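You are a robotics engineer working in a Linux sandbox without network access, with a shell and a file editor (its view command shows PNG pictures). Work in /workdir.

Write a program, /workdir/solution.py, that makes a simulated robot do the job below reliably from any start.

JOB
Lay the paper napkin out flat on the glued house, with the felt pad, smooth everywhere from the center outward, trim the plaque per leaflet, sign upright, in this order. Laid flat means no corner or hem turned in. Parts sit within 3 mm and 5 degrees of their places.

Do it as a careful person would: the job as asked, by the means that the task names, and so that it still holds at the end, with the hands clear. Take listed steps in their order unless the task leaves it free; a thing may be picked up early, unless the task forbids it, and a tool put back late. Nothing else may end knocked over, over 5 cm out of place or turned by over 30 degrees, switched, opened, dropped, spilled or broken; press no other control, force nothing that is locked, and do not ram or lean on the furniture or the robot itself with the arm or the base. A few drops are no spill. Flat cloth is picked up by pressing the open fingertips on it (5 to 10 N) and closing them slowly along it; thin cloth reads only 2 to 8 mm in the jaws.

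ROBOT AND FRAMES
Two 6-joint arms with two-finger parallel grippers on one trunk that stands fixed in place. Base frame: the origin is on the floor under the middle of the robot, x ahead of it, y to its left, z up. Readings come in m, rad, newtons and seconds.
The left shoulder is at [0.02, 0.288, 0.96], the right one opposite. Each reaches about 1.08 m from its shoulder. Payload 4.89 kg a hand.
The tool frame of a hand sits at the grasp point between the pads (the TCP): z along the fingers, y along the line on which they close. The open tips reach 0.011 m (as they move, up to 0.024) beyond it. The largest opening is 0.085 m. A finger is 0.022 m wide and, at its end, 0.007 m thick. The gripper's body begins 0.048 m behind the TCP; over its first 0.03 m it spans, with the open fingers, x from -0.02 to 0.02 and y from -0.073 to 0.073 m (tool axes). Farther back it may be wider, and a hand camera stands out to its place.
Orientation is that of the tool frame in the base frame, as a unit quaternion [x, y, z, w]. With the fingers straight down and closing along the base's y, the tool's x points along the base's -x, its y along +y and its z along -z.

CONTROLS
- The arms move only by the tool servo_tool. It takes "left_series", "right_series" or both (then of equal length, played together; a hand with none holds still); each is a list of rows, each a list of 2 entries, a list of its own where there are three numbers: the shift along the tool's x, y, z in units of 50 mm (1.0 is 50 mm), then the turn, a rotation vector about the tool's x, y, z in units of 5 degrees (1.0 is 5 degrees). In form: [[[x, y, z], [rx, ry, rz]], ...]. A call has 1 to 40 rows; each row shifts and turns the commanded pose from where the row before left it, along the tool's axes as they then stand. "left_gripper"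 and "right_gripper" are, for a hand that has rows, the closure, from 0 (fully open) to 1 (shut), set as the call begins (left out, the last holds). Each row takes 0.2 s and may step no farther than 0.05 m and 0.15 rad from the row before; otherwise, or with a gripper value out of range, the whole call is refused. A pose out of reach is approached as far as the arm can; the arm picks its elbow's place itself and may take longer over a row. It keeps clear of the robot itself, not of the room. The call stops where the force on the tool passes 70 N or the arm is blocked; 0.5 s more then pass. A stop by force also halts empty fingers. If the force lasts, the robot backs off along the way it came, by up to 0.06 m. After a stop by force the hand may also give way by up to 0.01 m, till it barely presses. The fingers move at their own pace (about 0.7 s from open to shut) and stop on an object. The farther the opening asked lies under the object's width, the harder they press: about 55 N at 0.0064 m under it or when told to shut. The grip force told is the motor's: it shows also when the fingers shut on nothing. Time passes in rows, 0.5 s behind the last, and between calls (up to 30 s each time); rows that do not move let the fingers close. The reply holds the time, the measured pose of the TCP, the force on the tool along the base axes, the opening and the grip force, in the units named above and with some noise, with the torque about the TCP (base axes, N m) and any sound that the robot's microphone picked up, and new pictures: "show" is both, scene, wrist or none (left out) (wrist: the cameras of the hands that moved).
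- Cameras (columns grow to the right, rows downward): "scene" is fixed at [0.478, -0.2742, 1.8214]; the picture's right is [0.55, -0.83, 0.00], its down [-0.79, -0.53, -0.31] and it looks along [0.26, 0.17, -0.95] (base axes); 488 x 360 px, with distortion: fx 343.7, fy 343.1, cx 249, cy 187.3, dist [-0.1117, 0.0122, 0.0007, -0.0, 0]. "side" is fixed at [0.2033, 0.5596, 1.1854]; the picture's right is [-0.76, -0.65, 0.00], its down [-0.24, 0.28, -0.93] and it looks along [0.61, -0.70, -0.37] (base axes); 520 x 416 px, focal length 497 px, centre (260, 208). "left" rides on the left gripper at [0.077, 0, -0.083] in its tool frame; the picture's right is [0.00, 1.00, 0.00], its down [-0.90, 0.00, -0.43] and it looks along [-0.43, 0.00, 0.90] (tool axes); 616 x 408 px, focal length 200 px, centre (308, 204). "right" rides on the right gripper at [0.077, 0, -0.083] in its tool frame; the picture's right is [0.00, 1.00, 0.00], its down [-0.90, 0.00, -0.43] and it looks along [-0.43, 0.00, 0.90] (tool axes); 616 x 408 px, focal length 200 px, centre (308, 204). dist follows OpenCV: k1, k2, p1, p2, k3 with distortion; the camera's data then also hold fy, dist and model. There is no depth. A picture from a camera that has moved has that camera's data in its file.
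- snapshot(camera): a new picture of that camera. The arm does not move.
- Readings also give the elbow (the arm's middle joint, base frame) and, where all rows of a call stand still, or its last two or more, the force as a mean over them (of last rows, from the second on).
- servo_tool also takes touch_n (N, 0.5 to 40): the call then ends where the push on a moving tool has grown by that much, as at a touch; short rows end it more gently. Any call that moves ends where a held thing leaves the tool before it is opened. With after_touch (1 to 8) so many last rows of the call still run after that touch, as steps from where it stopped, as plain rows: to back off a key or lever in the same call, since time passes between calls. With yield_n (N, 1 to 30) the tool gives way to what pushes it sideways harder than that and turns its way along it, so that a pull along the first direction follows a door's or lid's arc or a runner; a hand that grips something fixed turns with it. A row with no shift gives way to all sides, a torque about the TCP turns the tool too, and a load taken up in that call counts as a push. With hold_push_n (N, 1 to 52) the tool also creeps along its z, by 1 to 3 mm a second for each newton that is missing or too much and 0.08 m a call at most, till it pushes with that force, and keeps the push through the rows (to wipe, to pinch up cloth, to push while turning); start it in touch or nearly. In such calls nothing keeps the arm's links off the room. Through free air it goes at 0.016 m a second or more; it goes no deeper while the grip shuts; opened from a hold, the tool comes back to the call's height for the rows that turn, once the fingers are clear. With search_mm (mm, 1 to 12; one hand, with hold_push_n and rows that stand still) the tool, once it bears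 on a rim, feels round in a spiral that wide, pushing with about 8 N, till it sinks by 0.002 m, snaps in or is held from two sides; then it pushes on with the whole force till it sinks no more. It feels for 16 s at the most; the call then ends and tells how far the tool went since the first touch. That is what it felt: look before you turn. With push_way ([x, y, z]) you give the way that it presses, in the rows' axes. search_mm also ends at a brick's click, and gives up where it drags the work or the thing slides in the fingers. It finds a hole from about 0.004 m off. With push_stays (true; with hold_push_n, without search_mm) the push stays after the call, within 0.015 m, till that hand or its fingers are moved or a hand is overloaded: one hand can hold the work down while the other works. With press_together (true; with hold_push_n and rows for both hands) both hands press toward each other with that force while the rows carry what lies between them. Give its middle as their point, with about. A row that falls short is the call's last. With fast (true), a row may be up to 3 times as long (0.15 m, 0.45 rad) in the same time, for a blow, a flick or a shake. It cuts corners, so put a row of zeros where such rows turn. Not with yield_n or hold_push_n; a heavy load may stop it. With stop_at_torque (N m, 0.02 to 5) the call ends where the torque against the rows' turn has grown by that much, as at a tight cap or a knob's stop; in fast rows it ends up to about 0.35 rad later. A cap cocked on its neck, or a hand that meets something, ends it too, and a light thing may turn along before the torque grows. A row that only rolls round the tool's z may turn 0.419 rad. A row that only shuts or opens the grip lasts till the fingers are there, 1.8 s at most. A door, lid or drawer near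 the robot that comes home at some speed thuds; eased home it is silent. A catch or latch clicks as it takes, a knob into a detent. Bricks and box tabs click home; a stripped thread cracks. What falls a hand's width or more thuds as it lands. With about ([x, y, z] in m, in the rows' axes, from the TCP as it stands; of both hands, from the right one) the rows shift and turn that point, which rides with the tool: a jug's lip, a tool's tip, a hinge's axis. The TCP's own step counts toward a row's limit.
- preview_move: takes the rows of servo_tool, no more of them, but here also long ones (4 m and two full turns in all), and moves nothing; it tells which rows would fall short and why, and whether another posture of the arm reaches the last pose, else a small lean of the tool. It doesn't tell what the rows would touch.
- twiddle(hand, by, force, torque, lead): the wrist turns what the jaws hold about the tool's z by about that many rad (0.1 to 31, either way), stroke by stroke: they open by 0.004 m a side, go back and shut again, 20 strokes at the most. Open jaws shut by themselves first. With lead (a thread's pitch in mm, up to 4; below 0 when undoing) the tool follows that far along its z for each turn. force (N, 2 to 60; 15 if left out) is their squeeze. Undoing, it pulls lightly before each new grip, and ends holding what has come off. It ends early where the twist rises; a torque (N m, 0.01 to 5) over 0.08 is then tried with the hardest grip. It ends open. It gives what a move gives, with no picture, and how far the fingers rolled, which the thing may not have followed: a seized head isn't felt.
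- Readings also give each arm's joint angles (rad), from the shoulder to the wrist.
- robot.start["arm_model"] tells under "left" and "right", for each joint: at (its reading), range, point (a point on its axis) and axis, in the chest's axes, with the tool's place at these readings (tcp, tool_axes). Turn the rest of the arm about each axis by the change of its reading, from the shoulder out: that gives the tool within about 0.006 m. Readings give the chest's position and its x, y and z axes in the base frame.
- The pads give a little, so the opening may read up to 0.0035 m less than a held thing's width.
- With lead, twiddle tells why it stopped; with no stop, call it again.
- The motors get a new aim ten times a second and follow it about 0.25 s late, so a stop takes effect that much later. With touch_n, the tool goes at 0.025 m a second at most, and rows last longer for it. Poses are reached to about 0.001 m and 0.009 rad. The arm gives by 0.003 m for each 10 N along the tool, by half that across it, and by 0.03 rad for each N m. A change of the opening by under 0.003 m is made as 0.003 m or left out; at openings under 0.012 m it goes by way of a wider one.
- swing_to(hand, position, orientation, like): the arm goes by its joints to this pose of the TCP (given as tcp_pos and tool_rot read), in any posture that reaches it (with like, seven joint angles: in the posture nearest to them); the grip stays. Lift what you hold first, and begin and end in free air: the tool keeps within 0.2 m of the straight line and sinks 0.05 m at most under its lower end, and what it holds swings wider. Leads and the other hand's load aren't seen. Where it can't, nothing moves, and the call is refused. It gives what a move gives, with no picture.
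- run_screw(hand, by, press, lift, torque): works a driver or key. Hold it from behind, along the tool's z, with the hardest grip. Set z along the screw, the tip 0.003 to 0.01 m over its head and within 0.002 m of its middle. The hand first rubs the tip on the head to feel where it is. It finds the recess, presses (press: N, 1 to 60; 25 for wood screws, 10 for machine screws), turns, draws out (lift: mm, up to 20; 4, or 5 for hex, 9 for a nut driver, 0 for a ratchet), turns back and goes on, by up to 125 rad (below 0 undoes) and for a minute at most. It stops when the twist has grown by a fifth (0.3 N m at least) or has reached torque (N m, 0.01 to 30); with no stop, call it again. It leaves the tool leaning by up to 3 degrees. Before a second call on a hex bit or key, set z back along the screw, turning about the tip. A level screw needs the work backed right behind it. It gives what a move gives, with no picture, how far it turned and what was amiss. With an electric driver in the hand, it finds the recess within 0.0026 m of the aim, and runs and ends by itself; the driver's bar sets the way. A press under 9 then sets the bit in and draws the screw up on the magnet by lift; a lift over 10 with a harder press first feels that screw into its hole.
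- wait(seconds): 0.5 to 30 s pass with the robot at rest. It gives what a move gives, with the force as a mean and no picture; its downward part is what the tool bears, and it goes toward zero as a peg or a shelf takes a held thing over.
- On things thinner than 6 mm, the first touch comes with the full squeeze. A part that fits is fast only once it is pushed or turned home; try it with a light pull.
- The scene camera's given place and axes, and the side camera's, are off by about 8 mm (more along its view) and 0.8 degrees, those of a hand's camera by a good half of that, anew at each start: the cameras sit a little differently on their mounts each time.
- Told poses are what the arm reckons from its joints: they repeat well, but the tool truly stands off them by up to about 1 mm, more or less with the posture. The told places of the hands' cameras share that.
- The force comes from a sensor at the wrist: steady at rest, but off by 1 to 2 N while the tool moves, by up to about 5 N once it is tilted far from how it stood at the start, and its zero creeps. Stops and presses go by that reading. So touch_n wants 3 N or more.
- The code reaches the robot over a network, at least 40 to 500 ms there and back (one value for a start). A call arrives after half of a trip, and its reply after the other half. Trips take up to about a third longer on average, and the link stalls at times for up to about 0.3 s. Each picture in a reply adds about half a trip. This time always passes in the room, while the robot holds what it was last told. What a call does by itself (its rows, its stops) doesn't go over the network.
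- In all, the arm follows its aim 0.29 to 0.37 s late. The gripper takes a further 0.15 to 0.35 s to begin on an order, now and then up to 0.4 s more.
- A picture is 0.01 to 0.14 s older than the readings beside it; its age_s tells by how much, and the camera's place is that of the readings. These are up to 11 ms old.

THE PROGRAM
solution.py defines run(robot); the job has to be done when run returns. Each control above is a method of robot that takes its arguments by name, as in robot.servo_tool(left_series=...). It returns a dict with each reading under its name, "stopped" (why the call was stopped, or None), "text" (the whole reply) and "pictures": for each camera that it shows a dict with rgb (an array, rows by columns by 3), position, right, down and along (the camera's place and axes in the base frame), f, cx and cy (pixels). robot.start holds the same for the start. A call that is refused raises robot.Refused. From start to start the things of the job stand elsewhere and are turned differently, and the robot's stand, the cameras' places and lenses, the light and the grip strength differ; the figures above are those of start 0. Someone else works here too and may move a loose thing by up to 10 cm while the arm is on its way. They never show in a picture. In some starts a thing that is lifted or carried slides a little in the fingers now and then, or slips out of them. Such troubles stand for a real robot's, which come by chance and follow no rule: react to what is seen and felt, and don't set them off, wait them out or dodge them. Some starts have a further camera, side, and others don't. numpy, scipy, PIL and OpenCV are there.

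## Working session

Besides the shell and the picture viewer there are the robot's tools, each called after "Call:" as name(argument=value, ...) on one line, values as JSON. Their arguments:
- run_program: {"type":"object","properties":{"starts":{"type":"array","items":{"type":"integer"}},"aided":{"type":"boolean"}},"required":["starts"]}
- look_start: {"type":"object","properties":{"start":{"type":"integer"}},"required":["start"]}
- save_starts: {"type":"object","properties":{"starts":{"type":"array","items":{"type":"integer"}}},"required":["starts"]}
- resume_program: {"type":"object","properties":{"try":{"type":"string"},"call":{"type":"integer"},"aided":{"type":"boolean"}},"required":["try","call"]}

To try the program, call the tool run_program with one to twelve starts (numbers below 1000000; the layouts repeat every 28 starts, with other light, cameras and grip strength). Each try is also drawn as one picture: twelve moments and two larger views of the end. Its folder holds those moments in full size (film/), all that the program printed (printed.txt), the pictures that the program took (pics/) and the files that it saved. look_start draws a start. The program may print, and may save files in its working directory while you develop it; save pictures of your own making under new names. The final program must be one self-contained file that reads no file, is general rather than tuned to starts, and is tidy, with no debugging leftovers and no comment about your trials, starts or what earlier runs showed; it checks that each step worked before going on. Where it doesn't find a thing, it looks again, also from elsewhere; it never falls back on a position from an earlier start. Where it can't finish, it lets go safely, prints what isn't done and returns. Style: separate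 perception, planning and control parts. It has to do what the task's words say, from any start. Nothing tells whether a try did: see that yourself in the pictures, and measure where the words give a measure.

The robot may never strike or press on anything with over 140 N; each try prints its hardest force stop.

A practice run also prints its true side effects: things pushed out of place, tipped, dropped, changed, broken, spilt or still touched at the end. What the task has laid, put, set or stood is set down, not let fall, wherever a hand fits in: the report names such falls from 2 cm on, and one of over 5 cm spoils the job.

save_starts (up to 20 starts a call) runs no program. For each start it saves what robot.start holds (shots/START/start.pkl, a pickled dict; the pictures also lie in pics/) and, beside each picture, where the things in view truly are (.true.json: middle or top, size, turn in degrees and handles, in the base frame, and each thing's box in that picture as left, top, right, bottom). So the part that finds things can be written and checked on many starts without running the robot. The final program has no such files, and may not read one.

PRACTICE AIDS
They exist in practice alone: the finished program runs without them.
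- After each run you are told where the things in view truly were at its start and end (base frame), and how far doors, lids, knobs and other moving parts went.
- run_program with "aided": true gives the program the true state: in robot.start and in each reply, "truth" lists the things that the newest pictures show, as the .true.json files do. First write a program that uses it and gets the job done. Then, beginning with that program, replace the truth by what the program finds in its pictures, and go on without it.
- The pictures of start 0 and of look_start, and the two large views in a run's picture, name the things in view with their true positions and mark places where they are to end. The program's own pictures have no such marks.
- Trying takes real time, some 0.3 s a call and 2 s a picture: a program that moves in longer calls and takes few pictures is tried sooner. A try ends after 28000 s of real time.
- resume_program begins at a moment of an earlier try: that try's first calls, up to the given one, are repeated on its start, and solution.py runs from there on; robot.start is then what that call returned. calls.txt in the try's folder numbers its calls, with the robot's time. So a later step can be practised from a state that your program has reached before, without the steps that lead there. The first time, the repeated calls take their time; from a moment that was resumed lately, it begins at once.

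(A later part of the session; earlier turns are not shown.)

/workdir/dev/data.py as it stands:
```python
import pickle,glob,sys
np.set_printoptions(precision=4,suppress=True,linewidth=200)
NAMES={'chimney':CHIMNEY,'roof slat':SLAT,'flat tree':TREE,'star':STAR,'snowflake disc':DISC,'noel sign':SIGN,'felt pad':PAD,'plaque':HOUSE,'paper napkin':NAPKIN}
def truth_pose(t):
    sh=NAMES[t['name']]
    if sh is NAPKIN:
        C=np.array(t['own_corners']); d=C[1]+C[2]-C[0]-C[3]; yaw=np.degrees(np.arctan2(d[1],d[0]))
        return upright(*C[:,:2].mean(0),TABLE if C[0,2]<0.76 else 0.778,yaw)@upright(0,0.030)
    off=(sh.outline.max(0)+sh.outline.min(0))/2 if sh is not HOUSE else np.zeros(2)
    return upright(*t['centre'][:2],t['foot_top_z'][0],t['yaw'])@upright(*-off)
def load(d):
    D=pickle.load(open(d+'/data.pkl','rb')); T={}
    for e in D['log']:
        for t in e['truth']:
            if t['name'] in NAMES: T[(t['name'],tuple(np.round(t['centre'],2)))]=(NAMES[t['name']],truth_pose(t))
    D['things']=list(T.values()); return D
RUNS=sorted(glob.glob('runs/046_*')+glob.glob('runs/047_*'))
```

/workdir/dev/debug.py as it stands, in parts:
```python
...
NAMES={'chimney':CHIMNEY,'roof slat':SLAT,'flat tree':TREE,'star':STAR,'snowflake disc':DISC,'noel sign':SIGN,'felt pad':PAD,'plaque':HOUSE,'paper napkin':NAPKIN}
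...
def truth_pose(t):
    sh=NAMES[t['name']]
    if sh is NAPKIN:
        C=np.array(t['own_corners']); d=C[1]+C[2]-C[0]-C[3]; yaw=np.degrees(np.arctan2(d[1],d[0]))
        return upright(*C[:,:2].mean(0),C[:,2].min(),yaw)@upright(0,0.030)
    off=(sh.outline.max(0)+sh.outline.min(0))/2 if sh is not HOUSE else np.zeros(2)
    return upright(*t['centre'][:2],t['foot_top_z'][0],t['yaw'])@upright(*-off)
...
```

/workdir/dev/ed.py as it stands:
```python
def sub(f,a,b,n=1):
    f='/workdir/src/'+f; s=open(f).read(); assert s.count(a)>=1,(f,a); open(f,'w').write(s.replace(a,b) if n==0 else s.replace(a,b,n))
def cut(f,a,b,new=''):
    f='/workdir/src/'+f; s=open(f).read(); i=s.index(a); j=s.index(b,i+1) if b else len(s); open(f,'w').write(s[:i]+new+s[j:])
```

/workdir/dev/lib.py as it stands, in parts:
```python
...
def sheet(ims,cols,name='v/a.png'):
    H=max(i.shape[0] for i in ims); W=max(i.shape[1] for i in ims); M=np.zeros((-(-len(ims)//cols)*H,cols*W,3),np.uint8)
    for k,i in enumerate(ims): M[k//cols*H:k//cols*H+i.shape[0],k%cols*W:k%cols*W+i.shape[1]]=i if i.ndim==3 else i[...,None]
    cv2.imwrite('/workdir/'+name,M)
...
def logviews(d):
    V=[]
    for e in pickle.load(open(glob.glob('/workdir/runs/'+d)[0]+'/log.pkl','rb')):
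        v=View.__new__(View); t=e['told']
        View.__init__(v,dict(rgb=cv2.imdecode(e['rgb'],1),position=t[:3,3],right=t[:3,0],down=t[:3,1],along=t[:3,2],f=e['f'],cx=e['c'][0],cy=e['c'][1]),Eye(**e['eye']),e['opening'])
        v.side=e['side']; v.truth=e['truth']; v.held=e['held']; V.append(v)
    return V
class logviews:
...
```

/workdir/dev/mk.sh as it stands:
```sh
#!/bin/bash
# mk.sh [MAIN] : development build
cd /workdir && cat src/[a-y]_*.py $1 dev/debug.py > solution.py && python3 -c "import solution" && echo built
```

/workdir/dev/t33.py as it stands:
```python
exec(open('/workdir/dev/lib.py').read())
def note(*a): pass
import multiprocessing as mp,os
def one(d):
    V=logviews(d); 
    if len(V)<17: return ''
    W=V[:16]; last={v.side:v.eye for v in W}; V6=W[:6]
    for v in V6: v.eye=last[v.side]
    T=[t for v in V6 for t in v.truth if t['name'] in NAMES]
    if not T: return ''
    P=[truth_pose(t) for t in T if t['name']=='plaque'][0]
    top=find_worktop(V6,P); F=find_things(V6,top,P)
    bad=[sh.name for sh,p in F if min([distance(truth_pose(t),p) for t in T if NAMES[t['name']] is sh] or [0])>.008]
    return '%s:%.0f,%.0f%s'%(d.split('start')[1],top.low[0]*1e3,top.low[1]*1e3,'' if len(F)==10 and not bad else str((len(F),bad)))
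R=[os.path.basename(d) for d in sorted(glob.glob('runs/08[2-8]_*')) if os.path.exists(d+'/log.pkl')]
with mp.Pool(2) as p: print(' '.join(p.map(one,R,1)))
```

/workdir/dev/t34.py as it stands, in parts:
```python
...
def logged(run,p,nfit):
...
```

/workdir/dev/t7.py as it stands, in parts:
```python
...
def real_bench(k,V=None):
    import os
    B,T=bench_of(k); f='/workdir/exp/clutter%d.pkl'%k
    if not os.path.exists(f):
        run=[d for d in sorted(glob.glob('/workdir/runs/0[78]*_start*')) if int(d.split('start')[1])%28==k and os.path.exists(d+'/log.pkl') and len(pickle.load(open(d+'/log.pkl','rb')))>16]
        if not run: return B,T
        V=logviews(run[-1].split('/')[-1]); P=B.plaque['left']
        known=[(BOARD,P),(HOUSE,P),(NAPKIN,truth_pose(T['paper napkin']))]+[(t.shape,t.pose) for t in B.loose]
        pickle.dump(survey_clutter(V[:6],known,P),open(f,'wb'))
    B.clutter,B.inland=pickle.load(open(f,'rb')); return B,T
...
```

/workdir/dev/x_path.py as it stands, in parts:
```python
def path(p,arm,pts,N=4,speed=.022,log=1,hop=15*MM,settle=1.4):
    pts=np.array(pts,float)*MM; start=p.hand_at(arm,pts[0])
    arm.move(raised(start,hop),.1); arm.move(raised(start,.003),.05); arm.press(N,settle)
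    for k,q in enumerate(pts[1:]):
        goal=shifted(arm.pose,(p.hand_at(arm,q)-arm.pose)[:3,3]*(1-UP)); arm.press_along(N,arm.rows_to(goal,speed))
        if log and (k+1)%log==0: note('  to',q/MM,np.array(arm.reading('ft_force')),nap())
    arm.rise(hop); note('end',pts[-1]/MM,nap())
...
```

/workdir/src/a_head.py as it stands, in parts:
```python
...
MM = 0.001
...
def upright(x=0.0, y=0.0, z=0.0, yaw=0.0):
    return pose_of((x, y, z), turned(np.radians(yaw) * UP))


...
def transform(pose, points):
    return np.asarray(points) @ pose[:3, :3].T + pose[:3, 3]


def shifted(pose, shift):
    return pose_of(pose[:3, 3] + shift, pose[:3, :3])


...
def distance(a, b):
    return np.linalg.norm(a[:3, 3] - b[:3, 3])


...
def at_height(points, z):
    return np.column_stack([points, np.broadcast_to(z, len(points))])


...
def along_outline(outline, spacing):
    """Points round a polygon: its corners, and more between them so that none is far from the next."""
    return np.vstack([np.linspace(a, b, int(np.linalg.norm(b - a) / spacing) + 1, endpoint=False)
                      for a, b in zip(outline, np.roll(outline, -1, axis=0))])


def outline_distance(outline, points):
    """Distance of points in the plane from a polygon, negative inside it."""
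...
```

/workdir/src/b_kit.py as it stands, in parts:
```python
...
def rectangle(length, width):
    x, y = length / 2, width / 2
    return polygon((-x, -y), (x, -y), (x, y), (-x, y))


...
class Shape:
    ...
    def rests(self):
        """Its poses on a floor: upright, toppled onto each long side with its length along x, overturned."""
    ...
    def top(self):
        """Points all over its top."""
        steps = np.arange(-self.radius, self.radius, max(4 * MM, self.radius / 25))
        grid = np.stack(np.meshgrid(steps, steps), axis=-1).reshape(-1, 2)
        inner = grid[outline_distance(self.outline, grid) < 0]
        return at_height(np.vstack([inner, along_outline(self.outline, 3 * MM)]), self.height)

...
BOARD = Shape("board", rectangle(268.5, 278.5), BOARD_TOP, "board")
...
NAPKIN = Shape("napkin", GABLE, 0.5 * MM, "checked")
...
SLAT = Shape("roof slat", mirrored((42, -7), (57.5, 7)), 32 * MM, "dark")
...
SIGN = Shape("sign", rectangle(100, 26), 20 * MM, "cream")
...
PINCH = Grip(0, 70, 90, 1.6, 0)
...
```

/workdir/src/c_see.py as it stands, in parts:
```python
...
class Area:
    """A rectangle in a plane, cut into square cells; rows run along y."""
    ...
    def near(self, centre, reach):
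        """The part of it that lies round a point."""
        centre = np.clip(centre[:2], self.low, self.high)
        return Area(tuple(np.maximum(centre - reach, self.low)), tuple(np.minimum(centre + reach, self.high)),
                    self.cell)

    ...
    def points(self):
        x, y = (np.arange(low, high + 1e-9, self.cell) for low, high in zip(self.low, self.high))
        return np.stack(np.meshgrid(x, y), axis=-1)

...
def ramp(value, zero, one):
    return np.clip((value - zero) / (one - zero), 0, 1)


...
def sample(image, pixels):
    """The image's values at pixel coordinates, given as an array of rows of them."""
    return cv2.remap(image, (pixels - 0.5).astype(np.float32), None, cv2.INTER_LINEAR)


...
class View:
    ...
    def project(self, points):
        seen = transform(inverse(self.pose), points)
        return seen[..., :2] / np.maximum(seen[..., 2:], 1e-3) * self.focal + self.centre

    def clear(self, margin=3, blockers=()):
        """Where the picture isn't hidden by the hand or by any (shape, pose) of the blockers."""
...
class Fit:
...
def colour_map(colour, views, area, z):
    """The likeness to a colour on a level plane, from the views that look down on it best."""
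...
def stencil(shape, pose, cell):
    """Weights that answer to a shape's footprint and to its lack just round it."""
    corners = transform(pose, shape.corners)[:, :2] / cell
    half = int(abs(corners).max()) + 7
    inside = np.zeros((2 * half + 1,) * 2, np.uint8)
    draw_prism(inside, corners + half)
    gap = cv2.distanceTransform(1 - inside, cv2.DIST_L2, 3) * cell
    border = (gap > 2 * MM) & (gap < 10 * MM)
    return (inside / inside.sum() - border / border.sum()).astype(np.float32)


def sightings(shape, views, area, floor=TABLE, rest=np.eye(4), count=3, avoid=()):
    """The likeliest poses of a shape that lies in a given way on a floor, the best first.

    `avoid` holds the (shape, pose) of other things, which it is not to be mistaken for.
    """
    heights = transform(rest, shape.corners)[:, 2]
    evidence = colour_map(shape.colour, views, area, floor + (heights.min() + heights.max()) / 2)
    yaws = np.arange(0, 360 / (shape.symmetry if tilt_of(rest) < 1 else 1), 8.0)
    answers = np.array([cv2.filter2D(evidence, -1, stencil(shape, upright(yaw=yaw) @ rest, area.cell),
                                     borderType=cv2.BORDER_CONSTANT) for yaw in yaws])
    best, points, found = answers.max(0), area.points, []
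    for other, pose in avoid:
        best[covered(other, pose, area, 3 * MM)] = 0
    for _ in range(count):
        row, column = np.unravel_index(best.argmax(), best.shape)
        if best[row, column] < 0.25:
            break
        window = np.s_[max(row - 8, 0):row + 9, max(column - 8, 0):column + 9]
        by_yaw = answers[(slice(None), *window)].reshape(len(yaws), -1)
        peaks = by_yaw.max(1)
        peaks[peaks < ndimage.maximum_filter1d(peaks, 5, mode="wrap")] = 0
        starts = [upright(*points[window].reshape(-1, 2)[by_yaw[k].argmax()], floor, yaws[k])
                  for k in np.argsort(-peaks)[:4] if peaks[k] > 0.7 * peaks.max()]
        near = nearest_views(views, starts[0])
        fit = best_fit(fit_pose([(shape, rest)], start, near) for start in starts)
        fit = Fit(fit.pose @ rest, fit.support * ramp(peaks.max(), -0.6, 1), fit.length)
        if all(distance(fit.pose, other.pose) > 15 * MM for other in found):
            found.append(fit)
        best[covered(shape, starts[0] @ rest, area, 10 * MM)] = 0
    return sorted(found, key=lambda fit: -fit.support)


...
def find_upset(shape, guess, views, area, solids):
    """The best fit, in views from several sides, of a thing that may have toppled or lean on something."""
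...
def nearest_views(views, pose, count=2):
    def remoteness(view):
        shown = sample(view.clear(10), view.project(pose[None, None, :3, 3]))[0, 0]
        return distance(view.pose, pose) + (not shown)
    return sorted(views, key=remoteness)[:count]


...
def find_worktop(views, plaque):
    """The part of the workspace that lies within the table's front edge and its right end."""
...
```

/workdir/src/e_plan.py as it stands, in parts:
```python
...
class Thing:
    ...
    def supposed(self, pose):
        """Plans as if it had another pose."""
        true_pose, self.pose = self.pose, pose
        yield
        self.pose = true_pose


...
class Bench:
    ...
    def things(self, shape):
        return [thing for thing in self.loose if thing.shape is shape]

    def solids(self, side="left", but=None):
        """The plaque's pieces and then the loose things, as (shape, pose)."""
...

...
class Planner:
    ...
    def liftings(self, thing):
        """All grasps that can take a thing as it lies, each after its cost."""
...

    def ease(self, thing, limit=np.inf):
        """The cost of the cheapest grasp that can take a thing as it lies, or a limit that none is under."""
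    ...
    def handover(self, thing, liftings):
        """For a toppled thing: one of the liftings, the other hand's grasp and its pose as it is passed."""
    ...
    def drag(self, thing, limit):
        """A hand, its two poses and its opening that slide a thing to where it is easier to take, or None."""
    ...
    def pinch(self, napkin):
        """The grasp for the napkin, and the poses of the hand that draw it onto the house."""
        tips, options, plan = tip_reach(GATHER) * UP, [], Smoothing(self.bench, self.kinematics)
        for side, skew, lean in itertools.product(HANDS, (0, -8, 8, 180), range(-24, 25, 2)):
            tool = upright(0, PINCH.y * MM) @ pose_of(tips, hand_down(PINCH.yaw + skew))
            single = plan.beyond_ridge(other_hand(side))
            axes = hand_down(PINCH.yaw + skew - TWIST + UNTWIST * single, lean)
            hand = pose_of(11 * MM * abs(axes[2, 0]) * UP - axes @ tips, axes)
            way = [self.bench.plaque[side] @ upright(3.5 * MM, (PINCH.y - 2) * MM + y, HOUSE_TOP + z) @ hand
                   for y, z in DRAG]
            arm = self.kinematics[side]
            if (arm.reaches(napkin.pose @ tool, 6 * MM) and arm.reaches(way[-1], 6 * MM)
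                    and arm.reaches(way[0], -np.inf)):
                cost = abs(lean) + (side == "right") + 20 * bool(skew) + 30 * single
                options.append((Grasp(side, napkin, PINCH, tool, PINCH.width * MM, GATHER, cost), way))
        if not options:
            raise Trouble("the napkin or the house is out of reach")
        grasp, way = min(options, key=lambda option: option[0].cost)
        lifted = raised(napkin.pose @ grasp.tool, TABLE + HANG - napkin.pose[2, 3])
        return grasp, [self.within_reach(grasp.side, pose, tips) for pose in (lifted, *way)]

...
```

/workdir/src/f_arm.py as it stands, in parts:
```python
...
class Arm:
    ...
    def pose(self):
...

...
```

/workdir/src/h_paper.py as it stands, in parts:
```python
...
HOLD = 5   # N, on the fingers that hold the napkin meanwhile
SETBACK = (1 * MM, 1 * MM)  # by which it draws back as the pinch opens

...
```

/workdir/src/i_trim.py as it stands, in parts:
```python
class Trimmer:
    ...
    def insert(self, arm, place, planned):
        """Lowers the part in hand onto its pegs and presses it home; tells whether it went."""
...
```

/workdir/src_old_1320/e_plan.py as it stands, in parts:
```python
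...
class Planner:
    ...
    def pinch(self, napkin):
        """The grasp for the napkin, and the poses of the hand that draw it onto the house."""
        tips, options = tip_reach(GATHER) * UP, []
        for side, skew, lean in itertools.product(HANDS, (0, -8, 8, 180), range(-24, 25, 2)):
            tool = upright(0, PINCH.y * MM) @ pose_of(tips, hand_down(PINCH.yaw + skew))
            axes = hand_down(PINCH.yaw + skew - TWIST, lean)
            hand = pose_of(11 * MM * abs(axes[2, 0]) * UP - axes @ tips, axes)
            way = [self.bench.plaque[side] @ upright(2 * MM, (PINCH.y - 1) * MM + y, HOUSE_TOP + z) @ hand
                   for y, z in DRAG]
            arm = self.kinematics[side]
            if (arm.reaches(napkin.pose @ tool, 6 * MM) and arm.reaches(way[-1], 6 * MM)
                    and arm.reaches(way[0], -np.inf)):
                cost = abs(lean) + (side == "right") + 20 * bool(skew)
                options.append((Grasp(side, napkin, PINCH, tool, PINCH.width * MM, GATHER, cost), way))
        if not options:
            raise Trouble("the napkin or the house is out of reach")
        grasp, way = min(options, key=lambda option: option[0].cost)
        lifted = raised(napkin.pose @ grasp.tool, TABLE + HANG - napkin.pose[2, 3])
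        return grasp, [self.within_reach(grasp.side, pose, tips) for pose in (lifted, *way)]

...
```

```bash
cd /workdir; cat >> dev/lib.py <<'E'
def note(*a): pass
def truth_error(*a): return ''
def brief(*a): return ''
E
sed -i 's/survey_clutter(V\[:6\],known,P)/survey_clutter(V[:6],known,find_worktop(V[:6],P),P)/' dev/t7.py; time python3 dev/t34.py; time timeout 500 python3 dev/t25.py
```

```text
[(np.float64(0.53), array([0.6662, 0.0266])), (np.float64(0.43), array([0.676 , 0.0262])), (np.float64(0.43), array([0.676 , 0.0262]))]
[(np.float64(0.42), array([1.0799, 0.1415])), (np.float64(0.42), array([1.0661, 0.1425])), (np.float64(0.42), array([1.0661, 0.1425]))]
0.9555555555555556 1.5038352012634277
ease 0.04903231193093291
right [7.867  1.4526 0.    ] 0.048518823977442144 False 0.3407278060913086
right [-1.4526  7.867   0.    ] 0.049182224050669396 False 0.6699011325836182
right [-7.867  -1.4526  0.    ] 0.04954826367237551 False 0.9909121990203857
2.1532715998168825 ('right', -24) 0.006768155307179743
0 chR+0/0 roR+0/1 roR+0/0 trR+0(-37)/0 trR+0(-37)/0 snR+0/0 stR-16(3)/1 siR+0/1
1 chR+8/1 roR+0/1 roR-24/2 trR+0(-37)/0 trR+0(-37)/0 snR-24/2 stL-8(3)/0 siR+0/1
2 chvL+0/0 roL-8/2 roR+0/0 trR-16(9)/5^2 trR-16(-41)/2 snL-8/0 stR+0(3)/0 siR+0/1
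3 chR+0/0 roR+0/1 roR-8/1 trR+0(-37)/0 trR+0(-37)/0 snL-16/1 stR-16(3)/1 siR+0/1
4 chR-8/1 roR+0/1 roR-16/1 trR+0(-37)/0 trR+0(-37)/0 snR-16/1 stR-24(3)/2 siR+0/1
5 chR+0/0 roR+0/1 roL+0/0 trR+0(-37)/0 trR+0(-37)/0 snL-16/1 stR-16(3)/1 siL+0/1
6 chR+8/1 roR+0/1 roR-16/1 trR+0(-37)/0 trR+0(-37)/0 snL-16/1 stR+24(3)/3 siR+0/1
7 chR+0/0 roR+0/1 roR+0/0 trR+0(-37)/0 trR+0(-37)/0 snL-8/0 stR+0(3)/0 siR+0/1
8 chR+8/1 roR+0/1 rovL+0/0 trR+0(-37)/0 trR+0(-37)/0 snL-16/1^2 stL-8(3)/0 siL+0/1
9 chR+0/0 roR+0/1 roR+0/0 trR+0(-37)/0 trvL-16(9)/5 snL+0/0 stR-8(3)/0 siL+0/1
10 chR+8/2 roR+0/1 roR+0/0 trvL+0(-37)/0 trR+0(-37)/1 snL+0/0 stR+0(3)/0 siR-32/4
11 chR+0/0 roR+0/1 roR+0/0 trR+0(-37)/0 trR+0(-37)/0 snR-8/0 stR-16(3)/1 siR+0/1
12 chR+8/1 roR+0/1 roR-16/1 trR+0(-37)/0 trR+0(-37)/0 snL-24/2 stL+0(3)/0 siR+0/1
13 chR-8/1 roR+0/1 roL+0/0 trR+0(-37)/0 trR+0(-37)/0 snR+0/0 stR-16(3)/1 siR+0/1
14 chR+8/1 roR+0/1 roR-16/1 trR+0(-37)/0 trR-16(-41)/2^2 snvR+0/0 stR-24(3)/2 siR+0/1
15 chR+8/1 roR+0/1 roR-16/1 trR+0(-37)/0 trR+0(-37)/0 snR-16/2 stR-24(3)/2 siR+0/1
16 chR-8/1 roL+0/1 roR-16/1 trR+0(-37)/0 trR+0(-37)/0 snR-16/1 stL-16(3)/1 siL+0/1
17 chR+0/0 roR+0/1 roR+0/0 trR+0(-37)/0 trR+0(-37)/0 snR-16/1 stR-8(3)/0 siR+0/1
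18 chR+0/0 roR+0/1 roR-8/1 trR+0(-37)/0 trR+0(-37)/0 snL-16/1 stR-16(3)/1 siL+0/1
19 chR+8/1^1 roR+0/1 roR-24/2 trR+0(-37)/0 trR+0(-37)/0 snR-24/2 stL+0(3)/0 siR+0/1
20 chR+8/1^1 roR+0/1 roR-24/3^1 trR+0(-37)/0 trR+0(-37)/0 snR-24/2 stR-24(3)/2^1 siR+0/1
21 chR+0/0 roL+0/2 roL+0/0 trvL+0(-37)/0 trR+0(-37)/0 snL+0/0 stR+0(3)/0 siR-24/3
22 chR+0/0 roR+0/1 roR+8/1 trR+0(-37)/0 trR+0(-37)/0 snL-16/1 stR-16(3)/1 siR+0/1
23 chR+8/1 roR+0/1 roR-8/1 trR+0(-37)/0 trR+0(-37)/0 snL-24/2 stR+16(3)/2^1 siR+0/1
24 chR+0/0 roR+0/1 roL+0/0 trR+0(-37)/0 trR+0(-37)/0 snL-24/2 stR-16(3)/1 siR+0/1
25 chR+8/1 roR+0/1 roL+8/1 trR+0(-37)/0 trR+0(-37)/0 snR-8/1 stR-24(3)/2 siR+0/1
26 chR+8/1 roR+0/1 roL+8/1 trR+0(-37)/0 trR+0(-37)/0 snR+16/2 stR-24(3)/2 siR+0/1
27 chR+8/1 roR+0/1 roR+16/2 trR+0(-37)/0 trR+0(-37)/0 snL-24/2 stL+0(3)/0 siR+0/1
[('chimney', -1, '++++++++++'), ('roof slat', -1, '++++++++++'), ('tree', 1, '++++++++++'), ('tree', -1, '++++++++++'), ('snowflake disc', -1, '++++++++++'), ('star', -1, '++++++++++'), ('sign', -1, '++++++++++'), ('sign', 1, '++++++++++')]
real	0m15.713s
user	0m15.817s
sys	0m0.276s

real	1m41.816s
user	3m10.693s
sys	0m0.632s
```

```bash
cd /workdir; cat > dev/t35.py <<'E'
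exec(open('dev/t34.py').read().rsplit("if __name__",1)[0])
B,pl,V=logged('088_start121',106,7); th=B.things(SIGN)[0]
ims=[(colour_map('cream',W,B.worktop,.75)*255).astype(np.uint8) for W in (V[0:6],V[110:116])]
for W in (V[0:6],V[110:116]): print([(round(f.support,2),f.pose[:2,3]) for f in sightings(SIGN,W,B.worktop,count=6,avoid=B.solids(but=th))])
sheet(ims,2)
B,pl,V=logged('088_start128',61,1); th=B.things(SLAT)[0]; g=upright(.841,-.06,.758,172)@SLAT.rests[1]
t=time.time(); f=find_upset(SLAT,g,V[58:61],B.worktop.near(np.array([.841,-.06,0]),.1),B.solids(but=th)); th.pose=f.pose; print(f.support,time.time()-t)
e=pl.ease(th); print('ease',e); t=time.time()
for _ in range(3):
    d=pl.drag(th,e-3 if e>8 else np.inf)
    if not d: print(None); break
    sh=(d[1][1]-d[1][0])[:3,3]
    with th.supposed(shifted(th.pose,sh)): print(d[0],B.plaque['left'][:3,:3].T@sh*1e3,pl.ease(th),bool(pl.handover(th,pl.liftings(th))),time.time()-t)
    th.tried.append(d[1][1])
E
python3 dev/t35.py
```

```text
[(np.float64(0.53), array([0.6665, 0.0262])), (np.float64(0.42), array([ 1.0594, -0.1814])), (np.float64(0.41), array([1.0799, 0.1406])), (np.float64(0.25), array([0.7825, 0.2217])), (np.float64(0.1), array([0.7925, 0.5487])), (np.float64(0.08), array([0.8926, 0.5266]))]
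[(np.float64(0.42), array([1.0799, 0.1415])), (np.float64(0.39), array([ 1.0621, -0.183 ])), (np.float64(0.28), array([0.6658, 0.0257])), (np.float64(0.2), array([0.7557, 0.5205])), (np.float64(0.1), array([0.7929, 0.5512])), (np.float64(0.07), array([0.893 , 0.5302]))]
0.49512361439863795 1.629338264465332
ease 11.227677275992368
right [  9.6506 -12.7619   0.    ] 0.13827062247068328 True 5.260315656661987
right [19.1428 14.476   0.    ] 0.05239164909531217 True 10.637469053268433
right [6.3809 4.8253 0.    ] 0.6853166059515523 True 15.211695432662964
```

View /workdir/v/a.png

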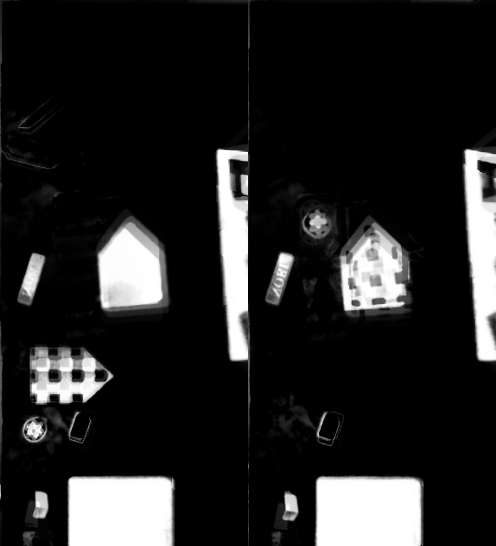

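```bash
cd /workdir; cat > dev/t36.py <<'E'
exec(open('/workdir/dev/lib.py').read())
import multiprocessing as mp,os
def one(d):
    V=logviews(d); out=[]
    if len(V)<17: return []
    last={v.side:v.eye for v in V[:16]}
    for i in list(range(16))+list(range(len(V)-6,len(V))):
        v=V[i]; v.eye=last[v.side]
        warm,yellow=np.moveaxis(v.tint[...,:2]-v.eye.wood,2,0); wood=(abs(warm)<.1)&(abs(yellow)<.15)
        if not wood.any(): continue
        light=v.tint[...,2]-np.percentile(v.tint[wood,2],80); im=np.dstack([warm,yellow,light]).astype(np.float32)
        for t in v.truth:
            if t['name']=='noel sign' and t['tilt']==0:
                P=truth_pose(t); cl=v.clear()
                px=v.project(transform(P,SIGN.top*(.9,.7,1))[None]); ok=sample(cl,px)[0]>0
                ring=v.project(transform(P,at_height(along_outline(rectangle(135,70),.004),0))[None]); ok2=sample(cl,ring)[0]>0
                if ok.mean()>.9 and ok2.mean()>.8 and distance(v.pose,P)<.45:
                    out.append([P[2,3]>.75,*np.median(sample(im,px)[0][ok],0),*np.percentile(sample(im,ring)[0][ok2],25,axis=0)])
    return out
R=[os.path.basename(d) for d in sorted(glob.glob('runs/08[1248]_*')) if os.path.exists(d+'/log.pkl')]
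with mp.Pool(2) as p: A=np.array(sum(p.map(one,R,1),[]))
for b in (0,1): a=A[A[:,0]==b]; print(len(a)); print(np.percentile(a[:,1:],(1,5,25,50,75,95,99),axis=0).round(2))
E
time timeout 560 python3 dev/t36.py
```

```text
249
[[-0.18 -0.29 -0.35 -0.07 -0.14 -1.06]
 [-0.17 -0.28 -0.29 -0.05 -0.11 -0.8 ]
 [-0.16 -0.27  0.03 -0.03 -0.06 -0.48]
 [-0.15 -0.26  0.27 -0.02 -0.02 -0.23]
 [-0.13 -0.24  0.34 -0.01 -0.01 -0.13]
 [-0.12 -0.21  0.44  0.01  0.   -0.04]
 [-0.11 -0.16  0.51  0.02  0.01  0.07]]
22
[[-0.24 -0.38 -0.32 -0.19 -0.34 -0.89]
 [-0.23 -0.34 -0.29 -0.19 -0.34 -0.83]
 [-0.18 -0.28  0.26 -0.15 -0.28 -0.57]
 [-0.16 -0.26  0.31 -0.11 -0.24 -0.48]
 [-0.14 -0.24  0.33 -0.08 -0.17 -0.36]
 [-0.11 -0.21  0.35 -0.07 -0.14 -0.23]
 [-0.11 -0.2   0.36 -0.07 -0.14 -0.19]]
real	0m10.081s
user	0m16.950s
sys	0m2.328s
```

```bash
cd /workdir; sed -i 's/borderType=cv2.BORDER_CONSTANT) for yaw/borderType=cv2.BORDER_REPLICATE) for yaw/' src/c_see.py; python3 dev/t35.py | head -2; sed -i "s/    return '%s:%.0f,%.0f%s'.*/    S=sightings(SIGN,V6,top,count=3,avoid=[(BOARD,P),*F[:-1]]); return '%s:%s%s'%(d.split('start')[1],'\/'.join('%.0f'%(100*f.support) for f in S[:2]),'' if len(F)==10 and not bad else str((len(F),bad)))/" dev/t33.py; time timeout 560 python3 dev/t33.py
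```

```text
[(np.float64(0.53), array([0.6665, 0.0262])), (np.float64(0.42), array([ 1.0594, -0.1814])), (np.float64(0.39), array([1.0798, 0.1406])), (np.float64(0.28), array([ 1.0926, -0.2167])), (np.float64(0.25), array([0.7825, 0.2217])), (np.float64(0.21), array([0.7555, 0.4743]))]
[(np.float64(0.4), array([1.0799, 0.1415])), (np.float64(0.39), array([ 1.0621, -0.183 ])), (np.float64(0.28), array([0.6658, 0.0257])), (np.float64(0.25), array([ 1.0922, -0.2125])), (np.float64(0.19), array([0.7928, 0.4392])), (np.float64(0.18), array([0.7557, 0.4758]))]
112:60/41 113:66/39 114:55/42 115:90/42 116:86/46 117:56/44 118:81/41 119:73/42 120:69/45 121:53/42 122:60/41 123:70/40 142:58/42 145:67/42 146:77/47 147:74/41 149:66/43 150:56/41 161:74/41 170:60/42 175:75/40 177:64/44 178:59/42 189:76/42 141:72/36 142:56/41 145:71/42 146:79/47 147:73/39 149:66/44 150:56/41 161:74/41 175:73/43 178:59/41 112:64/39 113:66/39 115:90/39 116:85/46 117:61/41 118:81/41 120:69/44 123:72/41 140:74/39 141:73/38 145:68/42 146:78/47 126:74/35 127:81/33 137:72/45 142:58/43 147:73/40 149:65/41 150:55/41 161:74/41 177:63/41 178:58/42 189:77/43 113:67/39 117:58/42 126:74/35 127:78/33 137:72/45 142:58/42 147:73/40 149:65/44 150:55/41 161:73/40 177:64/42 189:77/43 119:73/44 121:53/42 122:56/43 124:80/40 125:77/36 128:83/39 129:73/41 130:76/40 131:81/44 132:85/39 133:69/42 134:72/45
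real	2m28.417s
user	4m49.682s
sys	0m1.465s
```

```bash
cd /workdir; cat > dev/t37.py <<'E'
exec(open('/workdir/dev/lib.py').read())
import multiprocessing as mp,os
def one(k):
    run=[d for d in sorted(glob.glob('/workdir/runs/0[78]*_start*')) if int(d.split('start')[1])%28==k and os.path.exists(d+'/log.pkl') and os.path.getsize(d+'/log.pkl')>6e6]
    for d in run[::-1]:
        V=logviews(d.split('/')[-1]); W=V[:16]; last={v.side:v.eye for v in W}; V6=W[:6]
        for v in V6: v.eye=last[v.side]
        T=[t for v in V6 for t in v.truth if t['name'] in NAMES]
        if not T: continue
        P=[truth_pose(t) for t in T if t['name']=='plaque'][0]; top=find_worktop(V6,P)
        A=Area((.9,P[1,3]-.25),(1.2,P[1,3]+.25),.002); m=colour_map('cream',V6,A,.75)>.6
        cols=np.nonzero(m.sum(0)>25)[0]; cols=cols[A.points[0,cols,0]>P[0,3]+.13]
        far=max(transform(truth_pose(t),NAMES[t['name']].corners)[:,0].max() for t in T if t['name']!='plaque')
        return '%d: front %.0f leaf+%.0f far+%.0f'%(k,top.low[0]*1e3,(A.points[0,cols[0],0]-top.low[0])*1e3,(far-top.low[0])*1e3)
    return '%d -'%k
with mp.Pool(2) as p: print(' | '.join(p.map(one,range(28),1)))
E
time timeout 560 python3 dev/t37.py
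```

```text
0: front 620 leaf+424 far+360 | 1: front 605 leaf+379 far+398 | 2: front 605 leaf+435 far+407 | 3: front 605 leaf+441 far+348 | 4: front 605 leaf+401 far+360 | 5: front 605 leaf+371 far+321 | 6: front 605 leaf+375 far+412 | 7: front 655 leaf+365 far+305 | 8: front 605 leaf+373 far+365 | 9: front 605 leaf+437 far+372 | 10: front 605 leaf+435 far+311 | 11: front 605 leaf+419 far+339 | 12: front 605 leaf+385 far+350 | 13: front 605 leaf+375 far+369 | 14: front 655 leaf+349 far+353 | 15: front 650 leaf+416 far+324 | 16: front 605 leaf+357 far+269 | 17: front 605 leaf+295 far+326 | 18: front 605 leaf+415 far+314 | 19: front 605 leaf+415 far+347 | 20: front 605 leaf+401 far+321 | 21: front 605 leaf+397 far+352 | 22: front 605 leaf+393 far+332 | 23: front 605 leaf+385 far+323 | 24: front 605 leaf+435 far+339 | 25: front 605 leaf+433 far+410 | 26: front 605 leaf+437 far+365 | 27: front 605 leaf+441 far+307
real	0m4.520s
user	0m7.129s
sys	0m1.548s
```

```bash
cd /workdir; python3 - <<'E'
import sys; sys.path.insert(0,'/workdir/dev')
from ed import *
sub('c_see.py','''    return (inside / inside.sum() - border / border.sum()).astype(np.float32)''','''    strictness = 1.5 if shape is SIGN else 1  # the leaflet's margin looks much like the sign
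    return (inside / inside.sum() - strictness * border / border.sum()).astype(np.float32)''')
E
python3 dev/t35.py | head -2; sed -i 's/runs\/08\[2-8\]_\*/runs\/08[28]_*/' dev/t33.py; time timeout 560 python3 dev/t33.py
```

```text
[(np.float64(0.52), array([0.6665, 0.0262])), (np.float64(0.38), array([ 1.0594, -0.1814])), (np.float64(0.33), array([1.0798, 0.1406])), (np.float64(0.26), array([ 1.0926, -0.2167])), (np.float64(0.22), array([0.7825, 0.2217])), (np.float64(0.06), array([0.6848, 0.4656]))]
[(np.float64(0.34), array([ 1.0621, -0.183 ])), (np.float64(0.33), array([1.0799, 0.1415])), (np.float64(0.28), array([0.6658, 0.0257])), (np.float64(0.23), array([ 1.0922, -0.2128])), (np.float64(0.04), array([0.689 , 0.4698]))]
112:59/36 113:65/36 114:54/38 115:89/37 116:84/40 117:54/40 118:80/36 119:72/35 120:68/42 121:53/38 122:59/37 123:69/37 119:73/36 121:52/38 122:55/39 124:79/35 125:76/30 128:81/36 129:71/37 130:75/36 131:79/39 132:84/35 133:68/39 134:70/42
real	0m45.260s
user	1m27.205s
sys	0m1.129s
```

```bash
cd /workdir; python3 - <<'E'
import sys; sys.path.insert(0,'/workdir/dev')
from ed import *
sub('c_see.py','''    strictness = 1.5 if shape is SIGN else 1  # the leaflet's margin looks much like the sign
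    return (inside / inside.sum() - strictness * border / border.sum()).astype(np.float32)''','''    return (inside / inside.sum() - border / border.sum()).astype(np.float32)''')
E
cat > dev/t38.py <<'E'
exec(open('/workdir/dev/lib.py').read())
import multiprocessing as mp,os
def red(p,v):
    face = SIGN.top[outline_distance(SIGN.outline, SIGN.top[:, :2]) < -3 * MM]
    return np.ptp(np.percentile(sample(v.tint[...,0],v.project(transform(p,face)[None]))[0],(30,95)))
def one(d):
    V=logviews(d); 
    if len(V)<17: return ''
    W=V[:16]; last={v.side:v.eye for v in W}; V6=W[:6]
    for v in V6: v.eye=last[v.side]
    T=[t for v in V6 for t in v.truth if t['name'] in NAMES]
    P=[truth_pose(t) for t in T if t['name']=='plaque'][0]; N=[truth_pose(t) for t in T if t['name']=='paper napkin'][0]
    S=sightings(SIGN,V6,find_worktop(V6,P),count=4,avoid=[(BOARD,P),(NAPKIN,N)])
    return '%s:%s'%(d.split('start')[1],'/'.join('%.0f'%(100*red(f.pose,nearest_views(V6,f.pose)[0])) for f in S[:3]))
R=[os.path.basename(d) for d in sorted(glob.glob('runs/08[2-8]_*')) if os.path.exists(d+'/log.pkl')]
R=list({d.split('start')[1]:d for d in R}.values())
with mp.Pool(2) as p: print(' '.join(p.map(one,R,1)))
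E
python3 dev/t38.py
```

```text
112:9/11/7 113:7/11/5 114:11/10/7 115:12/12/10 116:6/11/6 117:7/12/6 118:6/6/13 119:8/5/10 120:9/12/6 121:4/10/6 122:7/13/6 123:9/11/11 142:6/10/7 145:10/11/5 146:7/12/7 147:7/6/10 149:15/7/11 150:14/13/6 161:6/13/6 170:7/7/11 175:10/5/11 177:7/6/13 178:7/13/6 189:11/13/6 141:5/6/12 140:5/13/5 126:12/6/10 127:5/1/6 137:11/10/7 124:8/6/11 125:8/6/10 128:9/11/8 129:8/14/7 130:7/14/6 131:9/11/6 132:13/11/6 133:13/12/6 134:9/12/1
```

```bash
cd /workdir; python3 - <<'E'
import sys; sys.path.insert(0,'/workdir/dev')
from ed import *
sub('c_see.py','''        fit = Fit(fit.pose @ rest, fit.support * ramp(peaks.max(), -0.6, 1), fit.length)
''','''        in_reach = ramp(fit.pose[0, 3], 1.15, 0.95)  # what shows farther out is mostly the leaflet
        fit = Fit(fit.pose @ rest, fit.support * ramp(peaks.max(), -0.6, 1) * in_reach, fit.length)
''')
E
python3 dev/t35.py | head -2; time timeout 560 python3 dev/t33.py
```

```text
[(np.float64(0.53), array([0.6665, 0.0262])), (np.float64(0.25), array([0.7825, 0.2217])), (np.float64(0.21), array([0.7555, 0.4743])), (np.float64(0.19), array([ 1.0594, -0.1814])), (np.float64(0.14), array([1.0798, 0.1406])), (np.float64(0.08), array([ 1.0926, -0.2167]))]
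[(np.float64(0.28), array([0.6658, 0.0257])), (np.float64(0.19), array([0.7928, 0.4392])), (np.float64(0.18), array([0.7557, 0.4758])), (np.float64(0.17), array([ 1.0621, -0.183 ])), (np.float64(0.14), array([1.0799, 0.1415])), (np.float64(0.07), array([ 1.0922, -0.2125]))]
112:60/19 113:65/26 114:55/19 115:90/16 116:86/29 117:56/26 118:81/31 119:73/23 120:69/35 121:53/19 122:60/17 123:70/22 119:73/24 121:53/19 122:56/18 124:80/27 125:77/28 128:83/35 129:73/32 130:76/23 131:81/21 132:85/25 133:69/26 134:72/36
real	0m45.314s
user	1m27.625s
sys	0m0.779s
```

```bash
cd /workdir; for d in runs/088_* runs/087_*; do echo "$d" | cut -d_ -f2; grep -E "HELD|PRINT" $d/notes.txt | sed -E 's/^ *[0-9]+ p[0-9]+ //; s/ 0\.0 \| -?0\.0 -?0\.0//; s/L\[.*//' | tr '\n' ';' | cut -c1-420; echo; done | paste - - | head -14; cat dev/nap.py | head -20; python3 dev/nap.py '088_*' | cut -c1-260
```

```text
start119	HELD 0.61 (-1.0 3.0 -1.5) nap d[0.3 1.5] rot-1 ;HELD 0.64 (-0.3 -0.7 1.0) nap d[ 1.5 -1.8] rot1 ;PRINT 0.50 flaw 0.67 (3.7 -2.0 -1.3);PRINT 0.55 flaw 0.96 (1.0 -1.3 1.3);PRINT 0.55 flaw 0.98 (1.0 -1.0 1.3);PRINT 0.49 flaw 0.57 (0.4 -1.0 1.8);
	start121
PRINT 0.69 flaw 0.55 (-2.7 -1.2 -2.8);PRINT 0.73 flaw 0.60 (-1.8 -1.9 -2.8);PRINT 0.71 flaw 0.41 (-1.7 -1.2 -2.8);	
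start122	HELD 0.70 (-1.3 -0.0 0.3) nap d[1.6 1.3] rot0 ;PRINT 0.85 flaw 0.34 (-1.3 -1.0 -1.3);PRINT 0.65 flaw 0.59 (-1.7 -1.0 -1.0);PRINT 0.74 flaw 0.80 (-1.3 -0.7 -1.3);PRINT 0.72 flaw 0.59 (-1.3 -1.0 -1.3);
	start124
HELD 0.56 (-0.7 1.3 -0.7) nap d[0.8 1.7] rot-0 ;PRINT 0.66 flaw 0.63 (-1.0 0.3 0.3);PRINT 0.70 flaw 0.53 (-1.3 -1.0 1.2);PRINT 0.73 flaw 0.41 (-1.7 -1.0 1.2);	
start125	HELD 0.52 (-0.4 2.0 2.3) nap d[2.1 1.5] rot1 ;HELD 0.49 (0.3 -0.0 0.5) nap d[ 2.5 -0.2] rot-1 ;PRINT 0.66 flaw 0.63 (-0.7 -1.0 -2.0);PRINT 0.65 flaw 0.76 (-1.3 -1.3 -1.3);PRINT 0.64 flaw 0.66 (-1.3 -1.3 -1.0);
	start128
HELD 0.47 (-5.0 -2.0 0.2) nap d[-0.9  1.2] rot-0 ;HELD 0.58 (3.7 3.0 0.0) nap d[4.4 4.5] rot2 ;HELD 0.58 (0.7 -0.7 -0.5) nap d[1.  1.2] rot1 ;PRINT 0.71 flaw 0.61 (-0.3 -1.0 1.0);PRINT 0.73 flaw 0.48 (-0.7 -1.3 1.2);PRINT 0.74 flaw 0.51 (-0.7 -1.7 1.2);	
start129	HELD 0.58 (-2.3 1.3 -1.3) nap d[0.2 1.5] rot-2 ;HELD 0.58 (0.0 -0.7 0.3) nap d[ 2.8 -0.2] rot-1 ;PRINT 0.64 flaw 0.56 (1.7 -1.3 -0.8);PRINT 0.64 flaw 0.49 (1.0 -2.3 -0.3);PRINT 0.71 flaw 0.46 (1.3 -2.0 -0.5);
	start130
HELD 0.53 (-1.0 2.0 -1.0) nap d[0.8 2.2] rot-1 ;HELD 0.45 (0.0 -0.7 0.3) nap d[ 1.9 -0.4] rot0 ;PRINT 0.65 flaw 0.61 (1.0 -2.7 0.2);PRINT 0.72 flaw 0.51 (0.3 -3.0 1.0);PRINT 0.74 flaw 0.41 (0.3 -3.0 0.8);	
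start131	HELD 0.57 (-2.2 2.9 3.0) nap d[1.2 3.4] rot3 ;HELD 0.57 (-0.3 -0.0 0.3) nap d[3.2 0.4] rot0 ;PRINT 0.76 flaw 0.61 (3.0 -1.0 0.8);PRINT 0.74 flaw 0.48 (2.3 -1.0 1.3);PRINT 0.77 flaw 0.45 (2.3 -0.7 1.3);
	start132
import sys,re,glob
for d in sorted(glob.glob('/workdir/runs/'+sys.argv[1])):
    out=[]; last=None
    for l in open(d+'/notes.txt'):
        w=l.split(); tag=w[2] if len(w)>2 else ''
        m=re.search(r'nap d\[\s*(\S+)\s+(\S+?)\s*\] rot(\S+) L\[([^]]*)\] z\[([^]]*)\] top(\S+) open(\S+)',l)
        if tag in('nudge','fingers','SLIP','STOP','TROUBLE','pinch'): out.append({'nudge':'N','fingers':'H','pinch':'P'}.get(tag,tag))
        if m:
            s=(round(float(m[1])),round(float(m[2])),int(m[3]),sum(map(int,m[4].split())),int(m[6]),round(float(m[7])*100))
            if last is None or max(abs(a-b)/k for a,b,k in zip(s,last,(2,2,2,5,8,2)))>=1 or tag=='half':
                out.append('%s(%d,%d,%d|L%d t%d%s)'%(tag[0] if tag!='half' else 'E',*s[:5],'' if s[5]==100 else ' %d%%'%s[5])); last=s
    print(d.split('/')[-1][4:],' '.join(out))
start119 f(3,222,-90|L0 t-35) f(4,214,-90|L0 t-35) H P H(0,2,-1|L-12 t20 99%) H(2,-2,1|L-14 t20 99%) H d(2,-1,1|L-8 t12) d(1,-1,1|L-8 t3) H s(2,-1,1|L-14 t9) s(0,-1,2|L-20 t15 98%) E(0,-1,2|L-20 t14 99%) d(1,0,2|L-19 t5 99%) H s(1,-1,2|L-26 t8 96%) E(2,-1,3|L-
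start121 f(112,-208,95|L1 t-35) H P f(-3,2,-1|L-11 t9) d(-3,1,-1|L-12 t26) d(-3,1,-1|L-11 t8) H s(-2,-1,-1|L-13 t7) E(-2,-1,-1|L-14 t8) H s(-2,0,0|L-19 t9) E(-2,0,0|L-21 t9) STOP STOP STOP STOP STOP STOP STOP TROUBLE
start122 f(219,78,-176|L0 t-35) H P H(2,1,0|L-13 t20 99%) H f(0,0,-2|L-5 t7) H s(0,-1,-1|L-17 t6) E(1,-1,-1|L-21 t9) H E(0,-1,-1|L-22 t6) STOP STOP STOP STOP
start124 P H(1,2,0|L-13 t20) H f(-1,0,0|L-11 t11) d(0,-1,2|L-12 t11) H E(0,-1,2|L-13 t7) H E(-1,-1,2|L-14 t7) f(-2,-1,1|L-20 t7) STOP STOP STOP
start125 P H(2,2,1|L-13 t19) H(2,0,-1|L-12 t19) H f(0,-2,-3|L-11 t9) d(0,-3,-3|L-17 t16) d(0,-3,-2|L-12 t7) H s(1,-3,-1|L-18 t6) s(1,-3,-1|L-22 t7 98%) E(1,-2,-1|L-27 t8 97%) H E(1,-2,-1|L-31 t10 97%) STOP STOP STOP SLIP STOP STOP STOP
start128 P H(-1,1,0|L-17 t21) H(4,4,2|L-19 t20 97%) H(1,1,1|L-16 t20) H f(0,0,1|L-12 t10) d(0,-1,1|L-7 t4) H s(2,-2,3|L-17 t11) s(1,-2,2|L-14 t3) E(1,-2,2|L-16 t4) H s(0,-1,1|L-21 t5) E(0,-1,1|L-19 t5) STOP STOP SLIP H TROUBLE
start129 P H(0,2,-2|L-16 t22) H(3,0,-1|L-14 t21) H d(3,-2,-3|L-18 t7) H s(3,-2,-1|L-22 t7) s(2,-2,-1|L-31 t8 99%) E(2,-2,-1|L-29 t6 98%) H E(2,-2,-1|L-30 t7 99%) STOP STOP STOP
start130 P H(1,2,-1|L-13 t20) H(2,0,0|L-12 t20) H f(1,-2,0|L-11 t12) d(2,-3,1|L-13 t4) H s(2,-3,1|L-18 t3) E(2,-4,1|L-19 t3) H E(2,-3,1|L-22 t5) STOP STOP STOP STOP
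start131 f(-219,-64,-1|L1 t-35) P H(1,3,3|L-12 t19) H(3,0,0|L-11 t19 99%) H f(3,-2,1|L-12 t7) d(3,-2,1|L-14 t15) d(3,-1,1|L-7 t6) H s(2,-1,2|L-13 t6) E(2,-1,2|L-14 t5) H E(2,-1,2|L-17 t7) STOP f(2,-2,1|L-22 t6 99%) STOP STOP STOP STOP
start132 P H(0,2,1|L-12 t20) H(1,0,1|L-12 t20) H f(-1,-2,0|L-4 t9) d(-1,-4,-1|L-6 t20) d(0,-3,-1|L-2 t9) H s(0,-4,1|L-14 t10) s(2,-5,0|L-22 t7 99%) E(2,-5,0|L-22 t7) H E(2,-4,1|L-20 t7) STOP f(1,-4,1|L-21 t7 98%) STOP STOP STOP H STOP STOP H STOP STOP TROUBLE
start133 H P H(-1,2,-2|L-15 t20 99%) H(4,0,0|L-16 t19 99%) H f(4,-1,-1|L-10 t13) d(3,-2,-1|L-16 t16) d(2,-3,-2|L-23 t10) H E(2,-3,-2|L-25 t11) H E(1,-3,-2|L-27 t10 98%) STOP
start134 P H(-1,2,0|L-13 t20 98%) H(2,-1,0|L-13 t20 99%) H f(1,-2,0|L-8 t13) d(2,-4,1|L-10 t12) d(2,-4,1|L-16 t8) H E(2,-4,1|L-18 t8) H E(2,-4,1|L-16 t7) STOP STOP f(2,-4,1|L-21 t8) STOP STOP STOP
```

```bash
cd /workdir; python3 - <<'E'
import sys; sys.path.insert(0,'/workdir/dev')
from ed import *
sub('h_paper.py','SETBACK = (1 * MM, 1 * MM)  # by which it draws back as the pinch opens','SETBACK = (-0.5 * MM, 3.3 * MM)  # by which it draws back as it is let go and smoothed')
sub('e_plan.py','(PINCH.y - 2) * MM + y','(PINCH.y - 1) * MM + y')
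E
dev/mk.sh dev/x_3.py
```

```text
built
```

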